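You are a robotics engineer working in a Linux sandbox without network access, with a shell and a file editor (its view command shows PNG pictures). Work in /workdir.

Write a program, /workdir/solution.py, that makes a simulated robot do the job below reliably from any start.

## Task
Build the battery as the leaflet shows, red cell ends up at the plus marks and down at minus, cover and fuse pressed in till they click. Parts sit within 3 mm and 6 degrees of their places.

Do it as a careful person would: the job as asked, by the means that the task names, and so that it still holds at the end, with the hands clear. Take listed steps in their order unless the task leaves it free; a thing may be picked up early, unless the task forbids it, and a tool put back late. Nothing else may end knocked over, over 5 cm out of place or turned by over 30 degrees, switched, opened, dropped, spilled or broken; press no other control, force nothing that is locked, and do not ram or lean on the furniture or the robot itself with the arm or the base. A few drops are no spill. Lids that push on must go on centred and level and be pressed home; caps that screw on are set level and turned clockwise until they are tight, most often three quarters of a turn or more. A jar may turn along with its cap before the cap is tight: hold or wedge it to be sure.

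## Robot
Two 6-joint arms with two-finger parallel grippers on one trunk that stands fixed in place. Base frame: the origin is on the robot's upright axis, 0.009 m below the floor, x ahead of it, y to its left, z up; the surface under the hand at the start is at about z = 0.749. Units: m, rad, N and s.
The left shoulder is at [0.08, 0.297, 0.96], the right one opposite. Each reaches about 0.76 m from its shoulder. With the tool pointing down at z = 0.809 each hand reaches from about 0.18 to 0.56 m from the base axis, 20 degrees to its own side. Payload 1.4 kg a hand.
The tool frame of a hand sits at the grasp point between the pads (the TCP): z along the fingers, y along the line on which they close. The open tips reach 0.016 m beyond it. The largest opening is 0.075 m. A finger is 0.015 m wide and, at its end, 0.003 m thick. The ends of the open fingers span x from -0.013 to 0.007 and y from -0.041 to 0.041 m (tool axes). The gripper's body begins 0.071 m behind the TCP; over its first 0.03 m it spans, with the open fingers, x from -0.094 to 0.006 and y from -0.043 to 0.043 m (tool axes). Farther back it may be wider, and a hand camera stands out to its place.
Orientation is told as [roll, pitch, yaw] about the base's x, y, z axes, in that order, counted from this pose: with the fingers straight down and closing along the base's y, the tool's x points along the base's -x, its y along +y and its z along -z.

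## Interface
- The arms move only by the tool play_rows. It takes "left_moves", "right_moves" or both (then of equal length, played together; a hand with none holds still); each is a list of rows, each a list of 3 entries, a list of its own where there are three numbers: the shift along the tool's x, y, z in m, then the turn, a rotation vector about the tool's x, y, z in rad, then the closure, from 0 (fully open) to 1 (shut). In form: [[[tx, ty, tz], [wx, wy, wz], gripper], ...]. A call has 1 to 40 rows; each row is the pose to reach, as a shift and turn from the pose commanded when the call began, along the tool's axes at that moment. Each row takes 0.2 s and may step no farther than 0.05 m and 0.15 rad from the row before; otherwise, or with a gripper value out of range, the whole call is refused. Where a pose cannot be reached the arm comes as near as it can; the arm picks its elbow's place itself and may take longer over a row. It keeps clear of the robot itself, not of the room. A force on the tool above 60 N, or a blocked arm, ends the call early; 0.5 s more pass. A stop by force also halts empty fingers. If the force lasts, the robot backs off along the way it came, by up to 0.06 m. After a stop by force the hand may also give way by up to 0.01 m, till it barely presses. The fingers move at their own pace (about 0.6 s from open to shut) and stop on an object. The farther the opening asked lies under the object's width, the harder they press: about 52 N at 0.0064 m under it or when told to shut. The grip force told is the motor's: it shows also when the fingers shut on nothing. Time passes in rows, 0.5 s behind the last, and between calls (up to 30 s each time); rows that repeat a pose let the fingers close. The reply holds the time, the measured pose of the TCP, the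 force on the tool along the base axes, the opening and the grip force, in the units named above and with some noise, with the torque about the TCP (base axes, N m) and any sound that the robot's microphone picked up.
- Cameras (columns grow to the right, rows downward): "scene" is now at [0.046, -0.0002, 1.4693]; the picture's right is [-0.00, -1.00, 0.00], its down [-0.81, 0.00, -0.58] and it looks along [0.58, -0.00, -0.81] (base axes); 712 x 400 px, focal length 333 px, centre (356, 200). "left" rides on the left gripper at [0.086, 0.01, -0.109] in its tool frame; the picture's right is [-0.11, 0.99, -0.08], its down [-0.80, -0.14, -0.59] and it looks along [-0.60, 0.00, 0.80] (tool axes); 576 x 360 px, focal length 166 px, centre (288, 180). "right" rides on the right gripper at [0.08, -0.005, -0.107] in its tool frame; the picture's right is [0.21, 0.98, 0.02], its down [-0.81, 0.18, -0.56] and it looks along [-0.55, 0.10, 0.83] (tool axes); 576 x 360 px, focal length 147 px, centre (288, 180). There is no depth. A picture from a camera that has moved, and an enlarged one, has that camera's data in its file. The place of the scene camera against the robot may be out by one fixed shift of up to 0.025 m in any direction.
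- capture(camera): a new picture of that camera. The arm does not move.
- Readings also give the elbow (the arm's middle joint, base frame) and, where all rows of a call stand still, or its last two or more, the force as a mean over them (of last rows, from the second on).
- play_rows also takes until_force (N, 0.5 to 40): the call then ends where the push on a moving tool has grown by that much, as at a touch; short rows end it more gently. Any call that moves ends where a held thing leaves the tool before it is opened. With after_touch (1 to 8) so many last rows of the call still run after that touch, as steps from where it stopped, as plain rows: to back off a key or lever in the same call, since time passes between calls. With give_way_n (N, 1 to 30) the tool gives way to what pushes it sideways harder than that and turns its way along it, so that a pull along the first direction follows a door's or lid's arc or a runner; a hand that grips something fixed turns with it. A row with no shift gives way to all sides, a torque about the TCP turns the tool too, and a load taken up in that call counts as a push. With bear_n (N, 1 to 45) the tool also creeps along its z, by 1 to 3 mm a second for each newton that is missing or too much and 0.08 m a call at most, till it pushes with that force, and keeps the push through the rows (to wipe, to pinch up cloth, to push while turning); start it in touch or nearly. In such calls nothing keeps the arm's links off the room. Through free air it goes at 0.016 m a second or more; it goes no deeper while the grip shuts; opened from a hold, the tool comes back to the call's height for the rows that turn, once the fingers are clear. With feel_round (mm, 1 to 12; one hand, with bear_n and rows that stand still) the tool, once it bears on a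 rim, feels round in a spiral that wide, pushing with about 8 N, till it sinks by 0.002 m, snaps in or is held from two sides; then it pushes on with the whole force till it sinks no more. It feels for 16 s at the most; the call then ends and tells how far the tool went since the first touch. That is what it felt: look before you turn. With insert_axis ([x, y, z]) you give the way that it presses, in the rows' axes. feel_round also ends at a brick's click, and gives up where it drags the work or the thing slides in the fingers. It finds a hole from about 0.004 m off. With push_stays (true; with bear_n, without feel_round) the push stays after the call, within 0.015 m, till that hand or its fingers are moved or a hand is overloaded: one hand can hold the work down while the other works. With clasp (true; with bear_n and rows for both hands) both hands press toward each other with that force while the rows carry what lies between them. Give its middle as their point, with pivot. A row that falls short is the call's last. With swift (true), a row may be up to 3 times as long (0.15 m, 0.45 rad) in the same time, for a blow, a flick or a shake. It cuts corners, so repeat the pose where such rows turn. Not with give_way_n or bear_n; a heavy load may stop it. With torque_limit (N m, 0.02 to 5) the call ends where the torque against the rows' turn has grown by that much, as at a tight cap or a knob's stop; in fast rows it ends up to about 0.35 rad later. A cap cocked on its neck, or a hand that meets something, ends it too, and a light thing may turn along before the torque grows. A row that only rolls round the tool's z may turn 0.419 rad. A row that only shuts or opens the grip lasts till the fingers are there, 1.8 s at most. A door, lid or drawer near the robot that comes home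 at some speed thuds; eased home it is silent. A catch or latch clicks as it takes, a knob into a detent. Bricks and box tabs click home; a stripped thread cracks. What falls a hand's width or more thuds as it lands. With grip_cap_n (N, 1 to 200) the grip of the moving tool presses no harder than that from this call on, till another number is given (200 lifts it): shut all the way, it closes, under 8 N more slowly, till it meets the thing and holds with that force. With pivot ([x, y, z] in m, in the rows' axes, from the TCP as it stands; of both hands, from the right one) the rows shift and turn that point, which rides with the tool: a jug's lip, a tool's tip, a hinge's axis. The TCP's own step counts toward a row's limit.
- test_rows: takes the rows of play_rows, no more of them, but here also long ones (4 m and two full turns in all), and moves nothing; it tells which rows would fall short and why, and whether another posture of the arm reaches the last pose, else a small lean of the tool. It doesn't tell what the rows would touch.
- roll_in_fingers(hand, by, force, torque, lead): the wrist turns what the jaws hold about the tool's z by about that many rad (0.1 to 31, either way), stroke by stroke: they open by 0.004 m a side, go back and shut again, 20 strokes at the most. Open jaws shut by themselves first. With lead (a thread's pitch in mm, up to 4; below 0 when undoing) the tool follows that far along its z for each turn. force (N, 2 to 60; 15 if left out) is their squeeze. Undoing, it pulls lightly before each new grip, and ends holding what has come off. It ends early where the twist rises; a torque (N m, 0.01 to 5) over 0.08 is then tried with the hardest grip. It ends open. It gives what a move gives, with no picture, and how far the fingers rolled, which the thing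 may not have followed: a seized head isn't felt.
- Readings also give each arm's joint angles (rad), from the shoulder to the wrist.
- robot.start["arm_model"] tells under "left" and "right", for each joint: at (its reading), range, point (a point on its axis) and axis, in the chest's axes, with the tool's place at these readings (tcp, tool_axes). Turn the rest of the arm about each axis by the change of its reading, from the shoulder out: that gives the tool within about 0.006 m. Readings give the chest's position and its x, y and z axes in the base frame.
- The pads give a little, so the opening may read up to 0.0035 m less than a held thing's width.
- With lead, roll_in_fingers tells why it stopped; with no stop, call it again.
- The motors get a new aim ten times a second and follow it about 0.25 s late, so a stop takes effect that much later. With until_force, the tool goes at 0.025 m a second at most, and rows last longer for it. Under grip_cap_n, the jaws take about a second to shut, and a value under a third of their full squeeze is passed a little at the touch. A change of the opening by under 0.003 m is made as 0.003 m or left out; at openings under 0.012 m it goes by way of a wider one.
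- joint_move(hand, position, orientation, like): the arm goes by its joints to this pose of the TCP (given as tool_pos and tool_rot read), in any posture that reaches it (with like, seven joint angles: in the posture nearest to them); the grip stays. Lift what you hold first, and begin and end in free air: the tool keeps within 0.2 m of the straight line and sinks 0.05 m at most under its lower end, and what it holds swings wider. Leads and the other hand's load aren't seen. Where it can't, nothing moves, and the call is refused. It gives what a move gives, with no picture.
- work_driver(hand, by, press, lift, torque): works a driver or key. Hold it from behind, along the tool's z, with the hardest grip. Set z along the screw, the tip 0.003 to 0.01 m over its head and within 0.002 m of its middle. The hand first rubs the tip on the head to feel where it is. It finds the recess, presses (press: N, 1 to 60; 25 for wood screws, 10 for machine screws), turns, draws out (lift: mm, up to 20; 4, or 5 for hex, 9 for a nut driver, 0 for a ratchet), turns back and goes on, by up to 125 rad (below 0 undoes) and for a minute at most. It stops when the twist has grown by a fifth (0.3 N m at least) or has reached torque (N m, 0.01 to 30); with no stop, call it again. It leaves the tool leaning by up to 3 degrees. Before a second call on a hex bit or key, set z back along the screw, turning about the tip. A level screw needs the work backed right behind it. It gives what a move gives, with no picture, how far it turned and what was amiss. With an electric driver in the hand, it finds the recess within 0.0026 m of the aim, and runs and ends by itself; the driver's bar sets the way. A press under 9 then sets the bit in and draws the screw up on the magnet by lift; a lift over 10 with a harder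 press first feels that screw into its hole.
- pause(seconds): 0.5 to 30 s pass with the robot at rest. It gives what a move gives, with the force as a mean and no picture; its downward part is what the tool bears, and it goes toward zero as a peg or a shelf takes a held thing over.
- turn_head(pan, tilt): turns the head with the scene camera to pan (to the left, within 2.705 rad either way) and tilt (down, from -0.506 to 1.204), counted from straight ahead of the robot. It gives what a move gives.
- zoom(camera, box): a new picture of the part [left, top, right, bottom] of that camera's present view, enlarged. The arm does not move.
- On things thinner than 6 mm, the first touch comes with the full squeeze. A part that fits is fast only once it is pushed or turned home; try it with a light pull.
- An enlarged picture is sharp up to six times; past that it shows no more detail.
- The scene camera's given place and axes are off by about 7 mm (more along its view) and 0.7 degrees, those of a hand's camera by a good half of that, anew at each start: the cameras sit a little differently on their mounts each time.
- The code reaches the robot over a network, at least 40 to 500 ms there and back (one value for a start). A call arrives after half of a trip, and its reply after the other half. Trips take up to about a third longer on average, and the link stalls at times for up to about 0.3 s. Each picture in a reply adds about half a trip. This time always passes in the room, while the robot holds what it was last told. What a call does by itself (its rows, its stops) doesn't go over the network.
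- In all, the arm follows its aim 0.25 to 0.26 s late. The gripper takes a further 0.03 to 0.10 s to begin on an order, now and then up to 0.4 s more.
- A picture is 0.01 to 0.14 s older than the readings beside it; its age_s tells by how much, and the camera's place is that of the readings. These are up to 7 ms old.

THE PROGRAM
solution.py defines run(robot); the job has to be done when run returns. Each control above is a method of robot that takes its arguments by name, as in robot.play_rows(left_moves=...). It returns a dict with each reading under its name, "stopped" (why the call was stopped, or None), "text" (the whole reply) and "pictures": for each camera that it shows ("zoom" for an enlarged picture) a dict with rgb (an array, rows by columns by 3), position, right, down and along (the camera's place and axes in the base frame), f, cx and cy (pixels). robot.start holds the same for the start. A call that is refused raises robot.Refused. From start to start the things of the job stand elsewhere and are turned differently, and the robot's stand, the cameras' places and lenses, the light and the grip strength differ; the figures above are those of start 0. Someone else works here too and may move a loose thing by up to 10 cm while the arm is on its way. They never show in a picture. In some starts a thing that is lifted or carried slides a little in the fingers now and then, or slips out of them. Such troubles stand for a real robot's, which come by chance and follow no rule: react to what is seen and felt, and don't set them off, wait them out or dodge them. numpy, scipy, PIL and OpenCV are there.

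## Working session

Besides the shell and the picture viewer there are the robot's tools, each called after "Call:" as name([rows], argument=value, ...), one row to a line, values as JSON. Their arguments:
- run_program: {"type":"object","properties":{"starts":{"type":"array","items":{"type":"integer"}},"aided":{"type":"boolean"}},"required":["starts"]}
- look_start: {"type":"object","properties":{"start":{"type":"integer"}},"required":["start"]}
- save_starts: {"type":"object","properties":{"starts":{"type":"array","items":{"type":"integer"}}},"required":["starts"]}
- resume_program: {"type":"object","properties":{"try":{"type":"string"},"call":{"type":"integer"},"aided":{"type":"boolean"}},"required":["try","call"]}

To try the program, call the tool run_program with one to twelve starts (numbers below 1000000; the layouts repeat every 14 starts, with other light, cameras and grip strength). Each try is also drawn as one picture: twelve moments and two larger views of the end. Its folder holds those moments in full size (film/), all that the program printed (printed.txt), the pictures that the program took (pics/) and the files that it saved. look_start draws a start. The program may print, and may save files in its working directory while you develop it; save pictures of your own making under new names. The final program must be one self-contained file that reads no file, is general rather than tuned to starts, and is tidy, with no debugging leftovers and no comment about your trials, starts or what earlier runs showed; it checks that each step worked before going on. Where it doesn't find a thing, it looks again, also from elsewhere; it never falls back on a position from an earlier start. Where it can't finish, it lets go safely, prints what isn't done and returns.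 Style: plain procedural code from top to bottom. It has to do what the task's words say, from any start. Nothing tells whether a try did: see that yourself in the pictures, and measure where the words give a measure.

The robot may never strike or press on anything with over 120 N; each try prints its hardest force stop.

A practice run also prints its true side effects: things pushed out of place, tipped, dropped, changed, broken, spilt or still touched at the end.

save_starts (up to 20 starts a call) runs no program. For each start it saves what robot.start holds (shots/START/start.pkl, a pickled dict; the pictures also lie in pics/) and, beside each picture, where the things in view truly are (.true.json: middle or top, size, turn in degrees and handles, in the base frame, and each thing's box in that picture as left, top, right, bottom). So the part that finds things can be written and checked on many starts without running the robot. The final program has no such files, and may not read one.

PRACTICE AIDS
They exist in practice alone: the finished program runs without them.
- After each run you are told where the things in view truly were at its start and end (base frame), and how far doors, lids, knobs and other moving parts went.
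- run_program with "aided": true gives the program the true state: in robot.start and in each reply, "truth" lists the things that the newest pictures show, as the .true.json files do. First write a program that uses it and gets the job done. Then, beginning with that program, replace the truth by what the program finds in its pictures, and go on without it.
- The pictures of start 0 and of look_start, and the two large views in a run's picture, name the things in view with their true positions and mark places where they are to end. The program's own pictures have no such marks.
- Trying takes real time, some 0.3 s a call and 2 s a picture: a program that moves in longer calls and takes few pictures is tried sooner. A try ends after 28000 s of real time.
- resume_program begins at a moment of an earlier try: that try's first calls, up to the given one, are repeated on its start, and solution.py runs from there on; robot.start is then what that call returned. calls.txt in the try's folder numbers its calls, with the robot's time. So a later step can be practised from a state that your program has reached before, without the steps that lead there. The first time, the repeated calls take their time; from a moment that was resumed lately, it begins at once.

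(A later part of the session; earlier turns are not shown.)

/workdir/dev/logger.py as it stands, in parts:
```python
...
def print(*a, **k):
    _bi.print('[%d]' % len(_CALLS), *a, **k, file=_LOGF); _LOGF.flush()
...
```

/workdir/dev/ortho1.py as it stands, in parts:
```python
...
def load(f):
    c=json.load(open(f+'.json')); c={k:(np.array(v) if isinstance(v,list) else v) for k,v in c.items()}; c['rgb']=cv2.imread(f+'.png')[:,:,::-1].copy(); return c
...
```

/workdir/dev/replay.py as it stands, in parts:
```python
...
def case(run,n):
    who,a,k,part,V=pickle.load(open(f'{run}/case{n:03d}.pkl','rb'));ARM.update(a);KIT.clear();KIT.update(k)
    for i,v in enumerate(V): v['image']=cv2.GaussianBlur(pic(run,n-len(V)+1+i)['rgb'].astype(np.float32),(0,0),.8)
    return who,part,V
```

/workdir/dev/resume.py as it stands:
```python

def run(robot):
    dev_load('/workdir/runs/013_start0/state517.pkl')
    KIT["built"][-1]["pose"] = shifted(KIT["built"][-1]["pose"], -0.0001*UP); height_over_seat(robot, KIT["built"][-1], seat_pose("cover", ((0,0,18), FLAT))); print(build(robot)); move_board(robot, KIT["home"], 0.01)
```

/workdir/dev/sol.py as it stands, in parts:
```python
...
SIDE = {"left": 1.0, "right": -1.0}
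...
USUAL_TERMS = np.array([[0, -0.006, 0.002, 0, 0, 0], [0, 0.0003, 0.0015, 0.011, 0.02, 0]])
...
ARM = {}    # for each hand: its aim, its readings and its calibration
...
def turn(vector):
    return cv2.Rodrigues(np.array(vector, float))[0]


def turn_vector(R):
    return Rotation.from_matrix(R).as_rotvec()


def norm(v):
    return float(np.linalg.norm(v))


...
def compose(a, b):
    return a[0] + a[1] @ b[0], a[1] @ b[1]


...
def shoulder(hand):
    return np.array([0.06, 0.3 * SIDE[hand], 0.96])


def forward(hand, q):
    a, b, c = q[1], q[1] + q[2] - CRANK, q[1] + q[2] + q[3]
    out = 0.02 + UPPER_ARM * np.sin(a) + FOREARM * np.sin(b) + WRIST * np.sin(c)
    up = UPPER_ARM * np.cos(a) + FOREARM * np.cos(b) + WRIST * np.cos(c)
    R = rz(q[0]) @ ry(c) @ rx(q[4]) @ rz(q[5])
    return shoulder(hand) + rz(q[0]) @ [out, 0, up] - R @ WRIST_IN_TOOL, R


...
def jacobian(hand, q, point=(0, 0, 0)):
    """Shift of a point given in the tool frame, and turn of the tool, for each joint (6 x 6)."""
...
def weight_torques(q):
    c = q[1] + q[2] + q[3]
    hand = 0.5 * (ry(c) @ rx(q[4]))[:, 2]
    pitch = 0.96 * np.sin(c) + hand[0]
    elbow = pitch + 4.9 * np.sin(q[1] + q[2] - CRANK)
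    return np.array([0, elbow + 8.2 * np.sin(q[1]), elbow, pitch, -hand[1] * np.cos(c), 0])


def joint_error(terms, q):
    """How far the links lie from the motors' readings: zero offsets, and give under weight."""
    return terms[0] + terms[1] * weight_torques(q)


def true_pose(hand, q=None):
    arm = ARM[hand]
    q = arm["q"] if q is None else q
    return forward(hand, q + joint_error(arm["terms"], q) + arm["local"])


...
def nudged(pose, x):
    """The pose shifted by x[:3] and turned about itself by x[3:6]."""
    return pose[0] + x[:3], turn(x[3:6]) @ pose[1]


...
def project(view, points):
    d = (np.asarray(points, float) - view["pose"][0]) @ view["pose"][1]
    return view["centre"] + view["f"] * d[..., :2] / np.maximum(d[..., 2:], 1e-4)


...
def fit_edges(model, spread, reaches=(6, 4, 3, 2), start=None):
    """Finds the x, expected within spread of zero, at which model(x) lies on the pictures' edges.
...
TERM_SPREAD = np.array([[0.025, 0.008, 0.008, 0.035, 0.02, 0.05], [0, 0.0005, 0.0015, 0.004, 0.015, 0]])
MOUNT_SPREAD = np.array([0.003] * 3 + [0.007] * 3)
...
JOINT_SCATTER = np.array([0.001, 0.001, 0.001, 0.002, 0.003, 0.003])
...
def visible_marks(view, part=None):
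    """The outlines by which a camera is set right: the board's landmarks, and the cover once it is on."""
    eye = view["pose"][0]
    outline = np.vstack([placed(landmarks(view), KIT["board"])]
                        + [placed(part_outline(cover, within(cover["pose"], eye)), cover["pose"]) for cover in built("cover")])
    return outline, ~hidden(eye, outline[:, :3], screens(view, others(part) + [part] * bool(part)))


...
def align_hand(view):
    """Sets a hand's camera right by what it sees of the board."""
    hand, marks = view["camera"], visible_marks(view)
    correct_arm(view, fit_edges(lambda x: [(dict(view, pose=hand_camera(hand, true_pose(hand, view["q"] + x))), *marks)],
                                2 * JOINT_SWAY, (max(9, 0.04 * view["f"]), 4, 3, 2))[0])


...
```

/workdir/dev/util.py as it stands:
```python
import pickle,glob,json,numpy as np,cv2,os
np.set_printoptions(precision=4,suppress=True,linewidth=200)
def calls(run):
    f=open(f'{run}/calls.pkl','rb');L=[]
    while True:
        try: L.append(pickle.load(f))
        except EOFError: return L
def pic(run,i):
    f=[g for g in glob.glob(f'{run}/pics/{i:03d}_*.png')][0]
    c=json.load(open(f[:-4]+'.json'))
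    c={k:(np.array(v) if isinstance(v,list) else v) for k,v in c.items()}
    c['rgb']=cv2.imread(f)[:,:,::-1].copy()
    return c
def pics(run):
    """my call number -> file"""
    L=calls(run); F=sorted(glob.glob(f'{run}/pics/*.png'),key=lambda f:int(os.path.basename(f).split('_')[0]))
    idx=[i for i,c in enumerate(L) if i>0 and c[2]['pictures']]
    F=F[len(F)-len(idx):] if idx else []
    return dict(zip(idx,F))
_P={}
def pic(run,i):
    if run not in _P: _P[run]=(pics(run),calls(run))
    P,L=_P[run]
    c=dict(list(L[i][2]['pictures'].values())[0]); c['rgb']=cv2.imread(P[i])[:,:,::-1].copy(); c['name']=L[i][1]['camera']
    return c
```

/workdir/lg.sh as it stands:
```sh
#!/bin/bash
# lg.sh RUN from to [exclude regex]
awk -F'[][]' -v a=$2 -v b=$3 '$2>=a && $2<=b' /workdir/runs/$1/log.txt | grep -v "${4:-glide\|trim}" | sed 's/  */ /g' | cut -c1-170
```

```bash
cd /workdir && nproc && cat > dev/t_cal7.py <<'E'
from replay import *
import glob,sys
from multiprocessing import Pool
def one(R):
  out={'left':[],'right':[]}
  for f in sorted(glob.glob(R+'/case???.pkl'))[:90]:
    n=int(f[-7:-4])
    who,part,V=case(R,n)
    for v in V:
        h=v['camera']
        if h=='scene': continue
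        if who=='measure_held': part['pose']=compose(true_pose(V[-1]['camera']),part['grip'])
        align_hand(v); marks=visible_marks(v)
        x,cover,shown,hits=fit_edges(lambda x:[(dict(v,pose=nudged(v['pose'],x)),*marks)],[.02]*3+[.1]*3,(4,3,2,2))
        if hits.sum()>130 and hits.sum()>0.75*shown.sum():
            out[h].append(dict(q=v['q'],pose=nudged(v['pose'],x),cover=cover,way=np.sign(ARM[h]['aim']+ARM[h]['sag']-ARM[h]['q']),who=who,n=n))
  return R,out,{h:dict(ARM[h]) for h in ARM}
if __name__=='__main__':
    with Pool(2) as p: pickle.dump(p.map(one,sorted(glob.glob('runs/027_*'))),open('dev/sights7.pkl','wb'))
E
time python3 dev/t_cal7.py; cat > dev/t_cal8.py <<'E'
from replay import *
D=pickle.load(open('dev/sights7.pkl','rb'))
np.set_printoptions(suppress=True,linewidth=200)
for R,out,A in D:
  for h in SIDE:
    ARM.update(A); arm=A[h]
    S=[];
    for s in out[h]+[dict(s,way=np.zeros(6)) for s in arm['sightings']]:
        if all(norm(s['q']-t['q'])>0.05 or (s['way']!=t['way'])[[0,5]].any() for t in S): S.append(s)
    W=[]
    for s in S:
        J=jacobian(h,s['q'],arm['mount'][0])*JOINT_SCATTER
        W.append(np.linalg.inv(np.linalg.cholesky(2*s['cover']+J@J.T)))
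    for name,extra in (('base',np.zeros((3,6))),('tanh',[[0,.005,0,.01,.01,0],[0]*6,[0]*6]),('way',[[0,.005,0,.01,.01,0],[.005]*6,[0]*6]),('gain',[[0,.005,0,.01,.01,0],[.005]*6,[.01]*6])):
        spread=np.r_[TERM_SPREAD.ravel(),np.ravel(extra),MOUNT_SPREAD,.002,.002,.002,.003]
        def mis(y):
            x=y*spread; T=x[:30].reshape(5,6); m=nudged(arm['mount'],x[30:36]); o=[]
            for s,w in zip(S,W):
                q=s['q']+joint_error(USUAL_TERMS+T[:2],s['q'])+T[2]*np.tanh(weight_torques(s['q'])/0.03)+T[3]*s['way']+T[4]*(s['q']-[0,.5,1.5,1,0,0])
                a=compose(forward(h,q),m); b=s['pose']
                o.append(w@np.r_[a[0]-b[0]-x[36:39],turn_vector(a[1]@b[1].T)])
            o+=[(project({'pose':m,'f':1,'centre':0},e)-s)/0.002 for e,s in arm['tips']]
            return np.concatenate(o+[y])
        r=least_squares(mis,np.zeros(len(spread)),loss='soft_l1',f_scale=3); T=(r.x*spread*1000).round(1)[:30].reshape(5,6)
        print(R[-2:],h[0],len(S),name,round(r.cost/len(S),2),*([T[1][1:5],T[2][[1,3,4]],T[3]] if name=='way' else [T[4]] if name=='gain' else []),end=' | ')
    print()
E
time python3 dev/t_cal8.py | sed 's/  */ /g'
```

```text
2
t1 l 12 base 3.49 | t1 l 12 tanh 3.35 | t1 l 12 way 2.39 [ 0.2 0.5 -2. -17.1] [0.8 2.5 3.2] [-4.7 0.7 -2.5 -2.1 0.4 -1.1] | t1 l 12 gain 2.19 [ 3. 0.5 -3.8 -0.2 11.3 0.2] | 
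t1 r 23 base 3.35 | t1 r 23 tanh 3.34 | t1 r 23 way 3.17 [ 0.5 -0.3 -2.1 -16.3] [ 1.3 -1.1 1.7] [-1.2 -0.5 -0.1 -0.5 0.7 -0.7] | t1 r 23 gain 3.07 [1.3 3.2 0.1 2.9 7.2 1.8] | 
t2 l 21 base 2.96 | t2 l 21 tanh 2.93 | t2 l 21 way 2.11 [ 0.7 -0.2 -5.3 -21.5] [0. 4.9 2.4] [-3. -1.5 -1.3 -0.6 -2.3 -0.8] | t2 l 21 gain 1.91 [-3. 1.4 -2. 3.6 8.7 -0.9] | 
t2 r 18 base 6.29 | t2 r 18 tanh 6.15 | t2 r 18 way 4.82 [ 0.7 0.4 -4.4 -60.8] [0.7 9.3 1.7] [-4.2 -1.4 1.2 -2.9 -4.6 -3. ] | t2 r 18 gain 4.35 [-0.2 1.3 -6.7 2.2 24.2 -1.4] | 
t4 l 33 base 5.19 | t4 l 33 tanh 5.07 | t4 l 33 way 3.79 [ 0.3 -0.9 -9.1 1.4] [2.2 6.5 6.1] [-2.8 -2.1 -2. -1.8 0. -0.8] | t4 l 33 gain 3.45 [ 0.6 1. -4. 9.6 -0.3 1.2] | 
t4 r 21 base 4.16 | t4 r 21 tanh 4.1 | t4 r 21 way 3.74 [ 0.2 -0.6 -1.7 -54.4] [1.6 0.9 4.6] [-2.1 1.2 -0.8 -1.8 -2.7 -1.6] | t4 r 21 gain 3.42 [ 3.7 3.6 1.1 -0.2 23.2 -0.2] | 
t6 l 52 base 5.35 | t6 l 52 tanh 5.07 | t6 l 52 way 4.09 [ 0.3 -2.6 -3.1 -35. ] [1.1 0.1 5.2] [-2. -0.7 -2.2 -2.7 -1.8 -0.8] | t6 l 52 gain 3.93 [-2.5 7.2 5.4 3.6 13. -0.7] | 
t6 r 20 base 3.92 | t6 r 20 tanh 3.86 | t6 r 20 way 3.31 [ 0.3 -0.4 -1.8 -10.1] [1.8 0.3 2.8] [-1.8 -0.9 -0.1 -1.9 -3.1 -0.4] | t6 r 20 gain 3.23 [-1.7 -0.5 2. 5.1 3.2 0.1] | 
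real	0m22.308s
user	0m36.325s
sys	0m2.334s

real	0m30.024s
user	0m53.082s
sys	0m0.056s
```

```bash
cd /workdir && python3 - <<'E'
s=open('dev/t_cal8.py').read()
a=s.index("for name,extra in"); b=s.index("\n",a)
s=s[:a]+"TERM_SPREAD[1]=[0,.001,.003,.008,.08,0]\n    for name,extra in (('way',np.zeros((3,6))),):"+s[b:]
s=s.replace("[T[1][1:5],T[2][[1,3,4]],T[3]]","[T[0]+USUAL_TERMS[0]*1000,T[1][1:5]+USUAL_TERMS[1,1:5]*1000,'was',(arm['terms']*1000).round(1).ravel()[[0,1,2,3,4,5,7,8,9,10]],np.round([min(s['q'][4] for s in S),max(s['q'][4] for s in S)],2)]")
open('dev/t_cal9.py','w').write(s)
E
python3 dev/t_cal9.py | sed 's/  */ /g'; python3 -c "
import pickle,numpy as np
a,k=pickle.load(open('runs/027_start6/state280.pkl','rb'))
for h in a: print(np.array([s['q'] for s in a[h]['sightings']]).round(2))"
```

```text
t1 l 12 way 3.38 [ 9.1 -9.4 0.3 17.7 15.7 15. ] [ 0.9 3.4 8.3 -2.5] was [ 7. -5.8 6.2 12.2 10.7 15.1 0.4 2.5 11.8 22.5] [-0.1 0.6] | 
t1 r 23 way 3.31 [ 0. -1.9 1.2 22.4 5. 74.8] [0.8 1.4 7.9 3.4] was [-3.3 -1.1 2.2 20.8 4.1 72.1 0.4 1.5 10.9 9.7] [-0.62 0.07] | 
t2 l 21 way 2.84 [-22.5 -9.6 -4.7 -20.4 25.9 37.5] [ 1.2 3. 4.3 -4.5] was [-21.1 -7.5 3.3 -22.9 25.6 42.5 0.7 1.8 12. 7.6] [-0.1 0.61] | 
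t2 r 18 way 5.88 [-32.3 -8. 2.6 45.2 -14.8 84.4] [ 1.3 3.4 4.2 -46. ] was [-39.4 0.1 7. 42. -20.7 74.6 0.5 2.6 13.8 0.1] [-0.61 0.09] | 
t4 l 33 way 5.11 [ 21. 0. -17.3 121.8 -26.9 -37.7] [ 0.8 2.1 1.6 52.1] was [ 43.5 6.2 4.9 84.6 -21.4 -18.5 0.1 2. 12.1 22.9] [-0.01 0.63] | 
t4 r 21 way 3.94 [ 30.2 -2.7 7.2 -21. -1.3 81.9] [ 0.8 0.5 10.4 -35.2] was [31. 2.7 -2. -9.4 -7. 83.2 0.4 0.4 10.4 3.7] [-0.61 0.06] | 
t6 l 52 way 5.31 [ -9. -8.1 12.2 -32.5 -42.6 -2.8] [ 1.1 -0.7 5.4 20.9] was [ -8.9 -7.7 4.1 -40.2 -42.8 -2.6 0.5 1.8 9.7 23.8] [-0.21 0.66] | 
t6 r 20 way 3.9 [ -3.1 -1.4 -2.1 -42.4 -8.8 61.6] [ 0.7 1. 8.5 19.2] was [ -4.8 -1. -2.6 -41.2 -7.9 55.7 0.5 1. 10.9 20.3] [-0.61 0.13] | 
[[-0.49  0.22  1.82  1.1  -0.01  0.51]
 [-0.7   0.3   1.72  0.82  0.01 -0.6 ]
 [-0.71  0.61  1.33  0.59 -0.01 -0.9 ]
 [-0.45  0.43  1.54  0.73  0.44  0.75]
 [-0.44  0.15  1.41  1.07 -0.02 -0.04]
 [-0.54 -0.02  1.59  1.11 -0.03 -0.13]]
[[ 0.41  0.18  1.86  1.09  0.   -0.59]
 [ 0.64  0.23  1.8   0.8  -0.02  0.55]
 [ 0.66  0.54  1.44  0.56 -0.02  0.87]
 [ 0.39  0.4   1.59  0.75 -0.47 -0.82]
 [ 0.38  0.11  1.46  1.05 -0.01 -0.02]
 [-0.72 -0.06  1.86  1.19 -0.61 -1.33]
 [ 0.43 -0.1   1.67  1.1   0.02 -0.04]
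 [-0.71 -0.06  1.86  1.23 -0.6  -1.38]]
```

```bash
cd /workdir && cat > dev/t_cal9.py <<'E'
from replay import *
from multiprocessing import Pool
D=pickle.load(open('dev/sights7.pkl','rb'))
np.set_printoptions(suppress=True,linewidth=200)
def one(a):
    R,out,A,h=a; ARM.update(A); arm=A[h]; S=[]; txt=f'{R[-2:]} {h[0]}'
    for s in out[h]+[dict(s,way=np.zeros(6)) for s in arm['sightings']]:
        if all(norm(s['q']-t['q'])>0.15 for t in S): S.append(s)
    W=[]
    for s in S:
        J=jacobian(h,s['q'],arm['mount'][0])*JOINT_SCATTER
        W.append(np.linalg.inv(np.linalg.cholesky(2*s['cover']+J@J.T)))
    U=USUAL_TERMS.copy(); U[1,4]=0.011
    TS=TERM_SPREAD.copy(); TS[1,4]=0.004
    for name,rows in (('base',{}),('tilt',{2:[0,0,0,.01,.01,0]}),('shift',{2:[.004]*3+[0]*3}),('gain',{1:[.015]*6}),('lash',{0:[0,.005,0,.01,.01,0]}),('sin',{3:[.01]*6,4:[.01]*6})):
        extra=np.zeros((5,6))
        for k,v in rows.items(): extra[k]=v
        spread=np.r_[TS.ravel(),extra.ravel(),MOUNT_SPREAD,.002,.002,.002]; free=spread>0
        def full(y):
            x=np.zeros(len(spread)); x[free]=y*spread[free]; return x
        def mis(y):
            x=full(y); T=x[:42].reshape(7,6); m=nudged(arm['mount'],x[42:48]); o=[]; B=turn(T[4,3:])
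            for s,w in zip(S,W):
                q=s['q']+joint_error(U+T[:2],s['q'])+T[2]*np.tanh(weight_torques(s['q'])/0.03)-0.002*s['way']+T[3]*(s['q']-[0,.5,1.5,1,0,0])+T[5]*np.sin(s['q'])+T[6]*np.cos(s['q'])
                a=compose(forward(h,q),m); b=s['pose']; a=shoulder(h)+T[4,:3]+B@(a[0]-shoulder(h)),B@a[1]
                o.append(w@np.r_[a[0]-b[0]-x[48:51],turn_vector(a[1]@b[1].T)])
            o+=[(project({'pose':m,'f':1,'centre':0},e)-s)/0.002 for e,s in arm['tips']]
            return np.concatenate(o+[y])
        r=least_squares(mis,np.zeros(free.sum()),loss='soft_l1',f_scale=3); T=(full(r.x)*1000).round()[:42].reshape(7,6).astype(int)
        txt+=f" | {name} {r.cost:.0f} "+''.join(str(T[2+k][extra[k]>0]) for k in rows if name!='sin')
    return txt+f' n={len(S)}'
with Pool(2) as p: print('\n'.join(p.map(one,[(*d,h) for d in D for h in SIDE])))
E
OMP_NUM_THREADS=1 python3 dev/t_cal9.py | sed 's/  */ /g'
```

```text
t1 l | base 37 | tilt 28 [ 4 -10] | shift 36 [ 2 1 -1] | gain 35 [-1 3 -3 -3 9 0] | lash 36 [0 1 1] | sin 34 n=11
t1 r | base 79 | tilt 68 [-3 -9] | shift 79 [ 1 -1 -1] | gain 75 [0 7 3 5 1 2] | lash 79 [1 0 1] | sin 73 n=21
t2 l | base 45 | tilt 43 [-2 -6] | shift 45 [-1 0 0] | gain 41 [-2 3 0 6 5 0] | lash 43 [0 6 1] | sin 40 n=19
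t2 r | base 92 | tilt 62 [ -5 -17] | shift 91 [ 0 -3 -2] | gain 81 [-3 4 -9 -1 16 -2] | lash 90 [ 0 13 -1] | sin 80 n=15
t4 l | base 105 | tilt 100 [ 5 -3] | shift 94 [ 6 5 -6] | gain 97 [ 1 2 -2 11 -4 1] | lash 102 [2 6 6] | sin 92 n=24
t4 r | base 55 | tilt 35 [ -2 -16] | shift 55 [2 0 1] | gain 50 [ 0 9 3 0 13 -1] | lash 54 [0 3 2] | sin 48 n=13
t6 l | base 141 | tilt 102 [ -1 -18] | shift 141 [1 0 0] | gain 130 [-5 10 5 2 3 -1] | lash 133 [1 2 5] | sin 127 n=29
t6 r | base 47 | tilt 45 [-1 -4] | shift 47 [0 0 0] | gain 45 [-2 4 3 5 -4 0] | lash 46 [1 3 2] | sin 45 n=14
```

```bash
cd /workdir && ./lg.sh 027_start1 115 135 "trim"; ./lg.sh 027_start1 265 300 trim; grep "gripped 0" runs/027_start1/log.txt | awk '{printf "%s %s/%s  ",$1,$3,$4}'; echo; grep -h "gripped 0" runs/027_start[246]/log.txt | awk '{printf "%.1f/%.1f ",($3-$4)*1000,$4*1000}'
```

```text
[115] PLAN cell right 2.5 True 0 14 0.017 [-112. 105. 32.] [ 11. -22. 37.]
[116] glide right [ 4. -3. 11. -3. 1. 0.] [-2.7 -1.1 -1.5] [ 1. 1. 1. -1. 1. 1.] [0. 0.3 1.5] 0.0311
[118] fit cell s45/59 s75/81 r48/70 r293/316 moved [-0.5 0.1 0.5] [-0. 0.1 0.5] [ 3. 2. 4. -3. 8. 4.]
[119] glide right [ 2. 2. -1. 7. 1. 0.] [-1.7 -0.9 -0.7] [-1. 1. 1. -1. -1. -1.] [-0.6 0. 0.8] 0.0311
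[122] glide right [-0. -3. 1. -1. -0. 0.] [0.3 0.3 1.1] [0. 1. 0. 0. 0. 0.] [-1.2 -1.1 0.6] 0.0311
[122] at grasp [-0.3 1. -1.2]
[123] gripped 0.0166 0.0171 [-0.3 1. -1.1]
[124] TEXT stopped in row 8 (right hand): the held thing left the tool; the commanded pose is now the measured one
[124] A move was stopped: stopped in row 8 (right hand): the held thing left the tool; the commanded pose is now the measured one
[125] The cell was not gripped.
[128] glide right [ 2. -0. 3. -2. 1. -3.] [-0.7 0.1 -0.6] [ 1. -1. -1. 1. 0. 0.] [ 0.6 -0.1 -1.9] 0.031
[129] glide right [ 1. 1. -4. -0. 3. 4.] [ 0.5 -0.7 0.9] [-1. -1. 1. 1. -1. -1.] [ 1.2 -1. 1.5] 0.031
[129] STATE 1
[132] PLAN cell right 2.5 True 0 13 0.017 [-112. 105. 32.] [ 11. -22. 37.]
[133] glide right [ 6. 5. 12. -11. 0. 2.] [-2.9 0.2 -4.7] [ 1. 1. 1. -1. 1. 1.] [ 0.5 -1.2 1.1] 0.031
[135] fit cell s26/33 s32/32 r57/71 r125/130 moved [0.2 0.6 0.1] [-0.4 -0.3 0.1] [1. 1. 3. 2. 9. 3.]
[265] PLAN cell left 3.5 True 0.013 4 0.017 [-22. 205. 32.] [-11. 44. 37.]
[266] glide left [ 18. 28. -10. 3. -6. 16.] [ 3.7 7.2 -7.2] [-1. 1. 1. -1. -1. -1.] [0.2 0.2 2. ] 0.0311
[268] fit cell s46/55 s87/112 l56/70 l276/299 moved [-0.3 -0.1 0.3] [0.2 0.1 1. ] [ 5. 0. -1. -1. 2. -1.]
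[269] glide left [ 16. -3. -22. 41. 2. 11.] [1.8 5.7 5.7] [-1. 1. 1. -1. -1. -1.] [-0.8 0.1 11.9] 0.0312
[277] glide left [14. 20. -1. 1. 1. 8.] [ 0. 5.6 -6.3] [0. 1. 0. 0. 0. 0.] [-1.9 -0.1 0.5] 0.0311
[277] at grasp [ 3.6 13.8 5.2]
[277] The cell was not gripped.
[280] glide left [ 20. 25. -16. 11. 6. 18.] [ 3.3 6.2 -4.8] [ 1. -1. -1. 1. 0. 1.] [-1. -0.8 -1.4] 0.0311
[281] glide left [-10. 22. -14. -12. -20. -14.] [ 4.3 3.9 -2.7] [ 1. -1. 1. 1. 1. 1.] [ 2.7 1.5 -0.1] 0.0311
[281] STATE 5
[284] PLAN cell left 3.7 True 0.013 3 0.017 [-106. 281. 32.] [-11. 44. 37.]
[285] glide left [21. 11. 11. -9. -8. 13.] [ 0.2 8. -4.8] [-1. 1. 1. -1. -1. -1.] [-0.1 0.2 2.2] 0.0311
[287] fit cell s41/66 s22/22 l59/91 l81/82 moved [-1. -0.6 0.3] [-0.5 0.2 0.4] [ 4. -0. 1. -3. 1. -4.]
[288] glide left [19. 11. 3. -2. -3. 11.] [ 0.6 6. -3.1] [-1. 1. 1. -1. 1. -1.] [0.2 1. 0.8] 0.0311
[296] glide left [15. 18. 3. 0. -1. 10.] [-1.7 5.3 -4.6] [0. 1. 0. 0. 0. 0.] [-2.4 0.8 0.5] 0.0311
[296] at grasp [ 4.1 11.7 4.5]
[296] The cell was not gripped.
[299] glide left [ 24. 27. -15. 7. -0. 25.] [ 3.6 6.4 -3.5] [ 1. -1. -1. 1. 0. 1.] [-0.1 -0.6 -2.2] 0.0311
[300] glide left [ -7. 16. -18. -5. -20. -8.] [ 3.4 4.3 -0.2] [ 1. -1. -1. 1. 1. 1.] [ 1.2 -1. -1.2] 0.0311
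[300] STATE 5
[91] 0.0163/0.0171  [123] 0.0166/0.0171  [139] 0.0163/0.0171  [172] 0.0165/0.0171  [204] 0.0163/0.0171  [240] 0.0164/0.0171  [332] 0.0164/0.0171  [404] 0.0163/0.0171  
-0.7/18.6 -0.7/18.6 -0.7/18.6 -0.7/18.6 -0.7/18.6 -1.1/18.6 -1.1/18.6 -0.7/18.6 -0.7/18.6 -1.1/18.6 -0.4/48.7 -1.0/16.6 0.3/54.4 -1.3/15.6 -0.4/18.5 -0.4/18.5 -0.6/18.5 -0.4/18.5 -0.6/18.5 -0.7/18.5 -0.6/18.5 -0.6/18.5 -0.6/18.5 -0.4/18.5 -0.9/18.5 -0.4/18.5 -0.7/48.4 -1.0/16.5 -0.8/27.0 -0.8/27.0 -0.8/27.0 -1.0/18.6 -1.0/18.6 -1.0/18.6 -1.0/18.6 -1.0/18.6 -1.0/18.6 -1.4/18.6 -1.0/18.6 -1.0/18.6 -1.0/18.6 -1.0/18.6 -1.0/18.6 -1.0/18.6 -1.0/18.6 -1.0/18.6 
```

```bash
cd /workdir && ./lg.sh 027_start1 195 229 "slid\|fit"; ./lg.sh 027_start1 60 76 "slid\|fit\|right"
```

```text
[195] SEATED cell [-0.4 -0.3 0.1] 0.2
[195] STATE 3
[198] PLAN cell left 2.9 True 0 35 0.017 [-21. 155. 32.] [11. 0. 37.]
[199] glide left [21. 21. 3. -1. -1. 18.] [ 2.1 9.4 -8.5] [-1. 1. 1. -1. -1. -1.] [-0.1 0.1 0.8] 0.0314
[202] glide left [ 17. -24. -16. 14. 45. 5.] [ 4.8 -4.2 12.6] [-1. 1. 1. -1. 1. -1.] [-3.3 1.5 13.3] 0.0316
[202] trim left 1.34 [-0. -6.9 0. ] [-613.7 425.7 1952.5 359.8 4.8 -99.1]
[203] glide left [12. 21. -8. 4. 17. 7.] [ 0.4 2.5 -5.8] [0. 1. 0. 0. 0. 0.] [-1.7 1. 0.7] 0.0314
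[203] at grasp [2.6 1.6 4.1]
[204] gripped 0.0163 0.0171 [2.8 4.2 4.4]
[205] glide left [ 9. 23. -4. 1. 9. 7.] [-0.5 2.9 -7.5] [ 0. -1. -1. 1. 0. 0.] [-0.2 -0.1 -1.4] 0.0162
[206] glide left [18. 26. -4. 6. 7. 15.] [ 4.8 7.7 -12.1] [-1. 1. -1. 1. 1. 1.] [-3.2 3.2 -0.5] 0.0162
[210] glide left [11. 18. -9. 6. 9. 12.] [ 2.5 3.8 -6.6] [-1. 1. 1. -1. -1. -1.] [ 0.5 -1. 2.7] 0.0161
[213] trim left 3.45 [-6.3 13.4 -0. ] [-804.9 1001.9 924.2 974.5 154.6 660.2]
[214] trim left 4.32 [-5.3 18.3 -0. ] [-797.5 1001.5 923.1 974.5 167.3 662. ]
[215] trim left 3.35 [ 3.1 14.3 -0. ] [-790.4 1002.7 919.8 969.3 189.2 666.3]
[216] trim left 4.51 [-10.1 16.1 -0. ] [-783.1 998.8 927.9 976.3 204.8 668.7]
[217] trim left 4.07 [-6.5 16.7 -0. ] [-775.7 998. 928.8 972. 222.1 671.2]
[218] trim left 4.91 [ 5.7 20.3 -0. ] [-765.9 998.1 928.5 959.7 242. 671.5]
[219] trim left 3.76 [-7.5 14.7 -0. ] [-759.8 998.7 929.7 972.6 263.1 676.3]
[221] glide left [ 1. 19. 4. -13. 5. 2.] [ -0.5 0.5 -10.3] [0. 1. 0. 0. 0. 0.] [-2. 0.2 0.7] 0.0161
[221] entering [-1.6 -3. 13. ]
[222] glide left [12. -7. -9. 15. 21. 2.] [2.1 1.9 5.4] [-1. -1. 1. -1. -1. -1.] [ 2.1 -2.5 3.8] 0.0161
[222] lowered 0 [-1.3 -1.2 -1.4] 0
[222] let go True 0.0161
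[225] glide left [21. 20. -1. 2. -1. 14.] [ 6.3 9.6 -9.9] [ 1. -1. -1. 1. 0. 1.] [-0.7 0.3 -1.8] 0.0311
[226] glide left [ -8. 22. -11. 19. -17. -4.] [-1.4 -0.7 -4.3] [ 1. -1. 1. 1. 1. 1.] [1.3 1.1 1. ] 0.0311
[229] SEATED cell [-0.6 0.2 -0.1] 0.5
[229] STATE 4
[67] glide left [ 1. -3. -1. 0. 0. 1.] [ 0.8 -0. 1.1] [ 0. -1. -1. 1. 0. 0.] [ 0.5 -0.1 -1.5] 0.0264
[68] glide left [ 1. 4. -5. -3. 1. 3.] [1.4 1.5 0.3] [ 1. -1. -1. 1. 1. 1.] [ 0.1 -0.6 -1.3] 0.0264
[69] board 0.923217550274223
[69] BOARD [15.1 3.6 0. ] [ 0. 0. -0.2]
[70] glide left [-3. -1. -1. 6. 2. -2.] [-1.8 -0.4 0.3] [-1. 1. -1. -1. -1. -1.] [-1.1 1.3 -0.9] 0.0264
[71] sight left 0.89
[72] glide left [-2. -0. -5. 9. -3. 2.] [-0.7 -0.7 0.9] [ 1. -1. 1. 1. 1. 1.] [1.4 1.9 0.4] 0.0264
[73] sight left 0.31
```

```bash
cd /workdir && cat > dev/x.py <<'E'
from replay import *
L=calls('runs/027_start1')
for n in list(range(72,200)):
    d=L[n][2]
    j=d.get('left_joint angles')
    if j and (n==72 or j!=last): print(n,L[n][0],list(L[n][1].keys()),j,d['clock'])
    last=j or last
print(L[124][2]['text'][:300])
E
python3 dev/x.py | head -30
```

```text
72 play_rows ['left_moves'] [-0.712, -0.052, 0.0, 1.843, 1.183, 0.972, -1.312] 128.6
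74 play_rows ['right_moves'] [-0.712, -0.052, 0.0, 1.843, 1.185, 0.972, -1.314] 132.0
125 joint_move ['hand', 'position', 'orientation'] [-0.71, -0.052, 0.0, 1.843, 1.183, 0.972, -1.312] 211.6
199 play_rows ['left_moves'] [0.607, 0.403, 0.0, 1.948, 0.435, 1.616, 0.082] 332.0
clock: 210.8
left_tool_pos: [0.3152, 0.4426, 0.9951]
left_tool_rot: [0.025, -0.619, -0.662]
left_wrist_force: [1.3, 1.4, 0.5]
left_mean force: [1.82, 1.21, 0.98]
left_torque: [0.08, 0.01, 0.09]
left_width: 0.0264
left_gripper_force: 0.0
left_joint angles: [-0.712, -0.052, 0.0, 1.843, 1.185, 0.972, -
```

```bash
cd /workdir && wc -l src/* && cat build.sh res.sh brief.sh lg.sh
```

```text
  170 src/1_geometry.py
  192 src/2_motion.py
  185 src/3_vision.py
  195 src/4_calib.py
  156 src/5_shapes.py
  247 src/6_find.py
  189 src/7_plan.py
  326 src/8_handle.py
  175 src/9_job.py
 1835 total
#!/bin/bash
# build.sh [extra files]: dev build with logger;  build.sh final: clean build
cd /workdir
cat src/*.py > dev/sol.py
if [ "$1" = final ]; then grep -v '# DEV$' dev/sol.py > solution.py; else cat dev/sol.py "$@" dev/logger.py > solution.py; fi
python3 -m py_compile solution.py
#!/bin/bash
# res.sh RUN CALL 'python statements'
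cat > /workdir/dev/resume.py <<F

def run(robot):
    dev_load('/workdir/runs/$1/state$(printf %03d $2).pkl')
    $3
F
/workdir/build.sh /workdir/dev/resume.py
#!/bin/bash
# brief.sh RUN : notable lines of a run
for r in "$@"; do for d in /workdir/runs/$r*; do echo "== $d $(tail -1 $d/log.txt | cut -c1-200)"
grep -v "glide\|trim\|slid\|STATE\|guesses\|sight\|board 0\|entering\|gripped 0\|at grasp\|press [0-9]\|lowered 0\|let go True\|\] fit\|found\|calibrated" $d/log.txt | sed 's/  */ /g' | awk '/PLAN cell.*True/{p=$0;next} /SEATED cell/{n++; p=""; next} {if(p)print p; p=""; print}' | cut -c1-130; done; done
#!/bin/bash
# lg.sh RUN from to [exclude regex]
awk -F'[][]' -v a=$2 -v b=$3 '$2>=a && $2<=b' /workdir/runs/$1/log.txt | grep -v "${4:-glide\|trim}" | sed 's/  */ /g' | cut -c1-170
```

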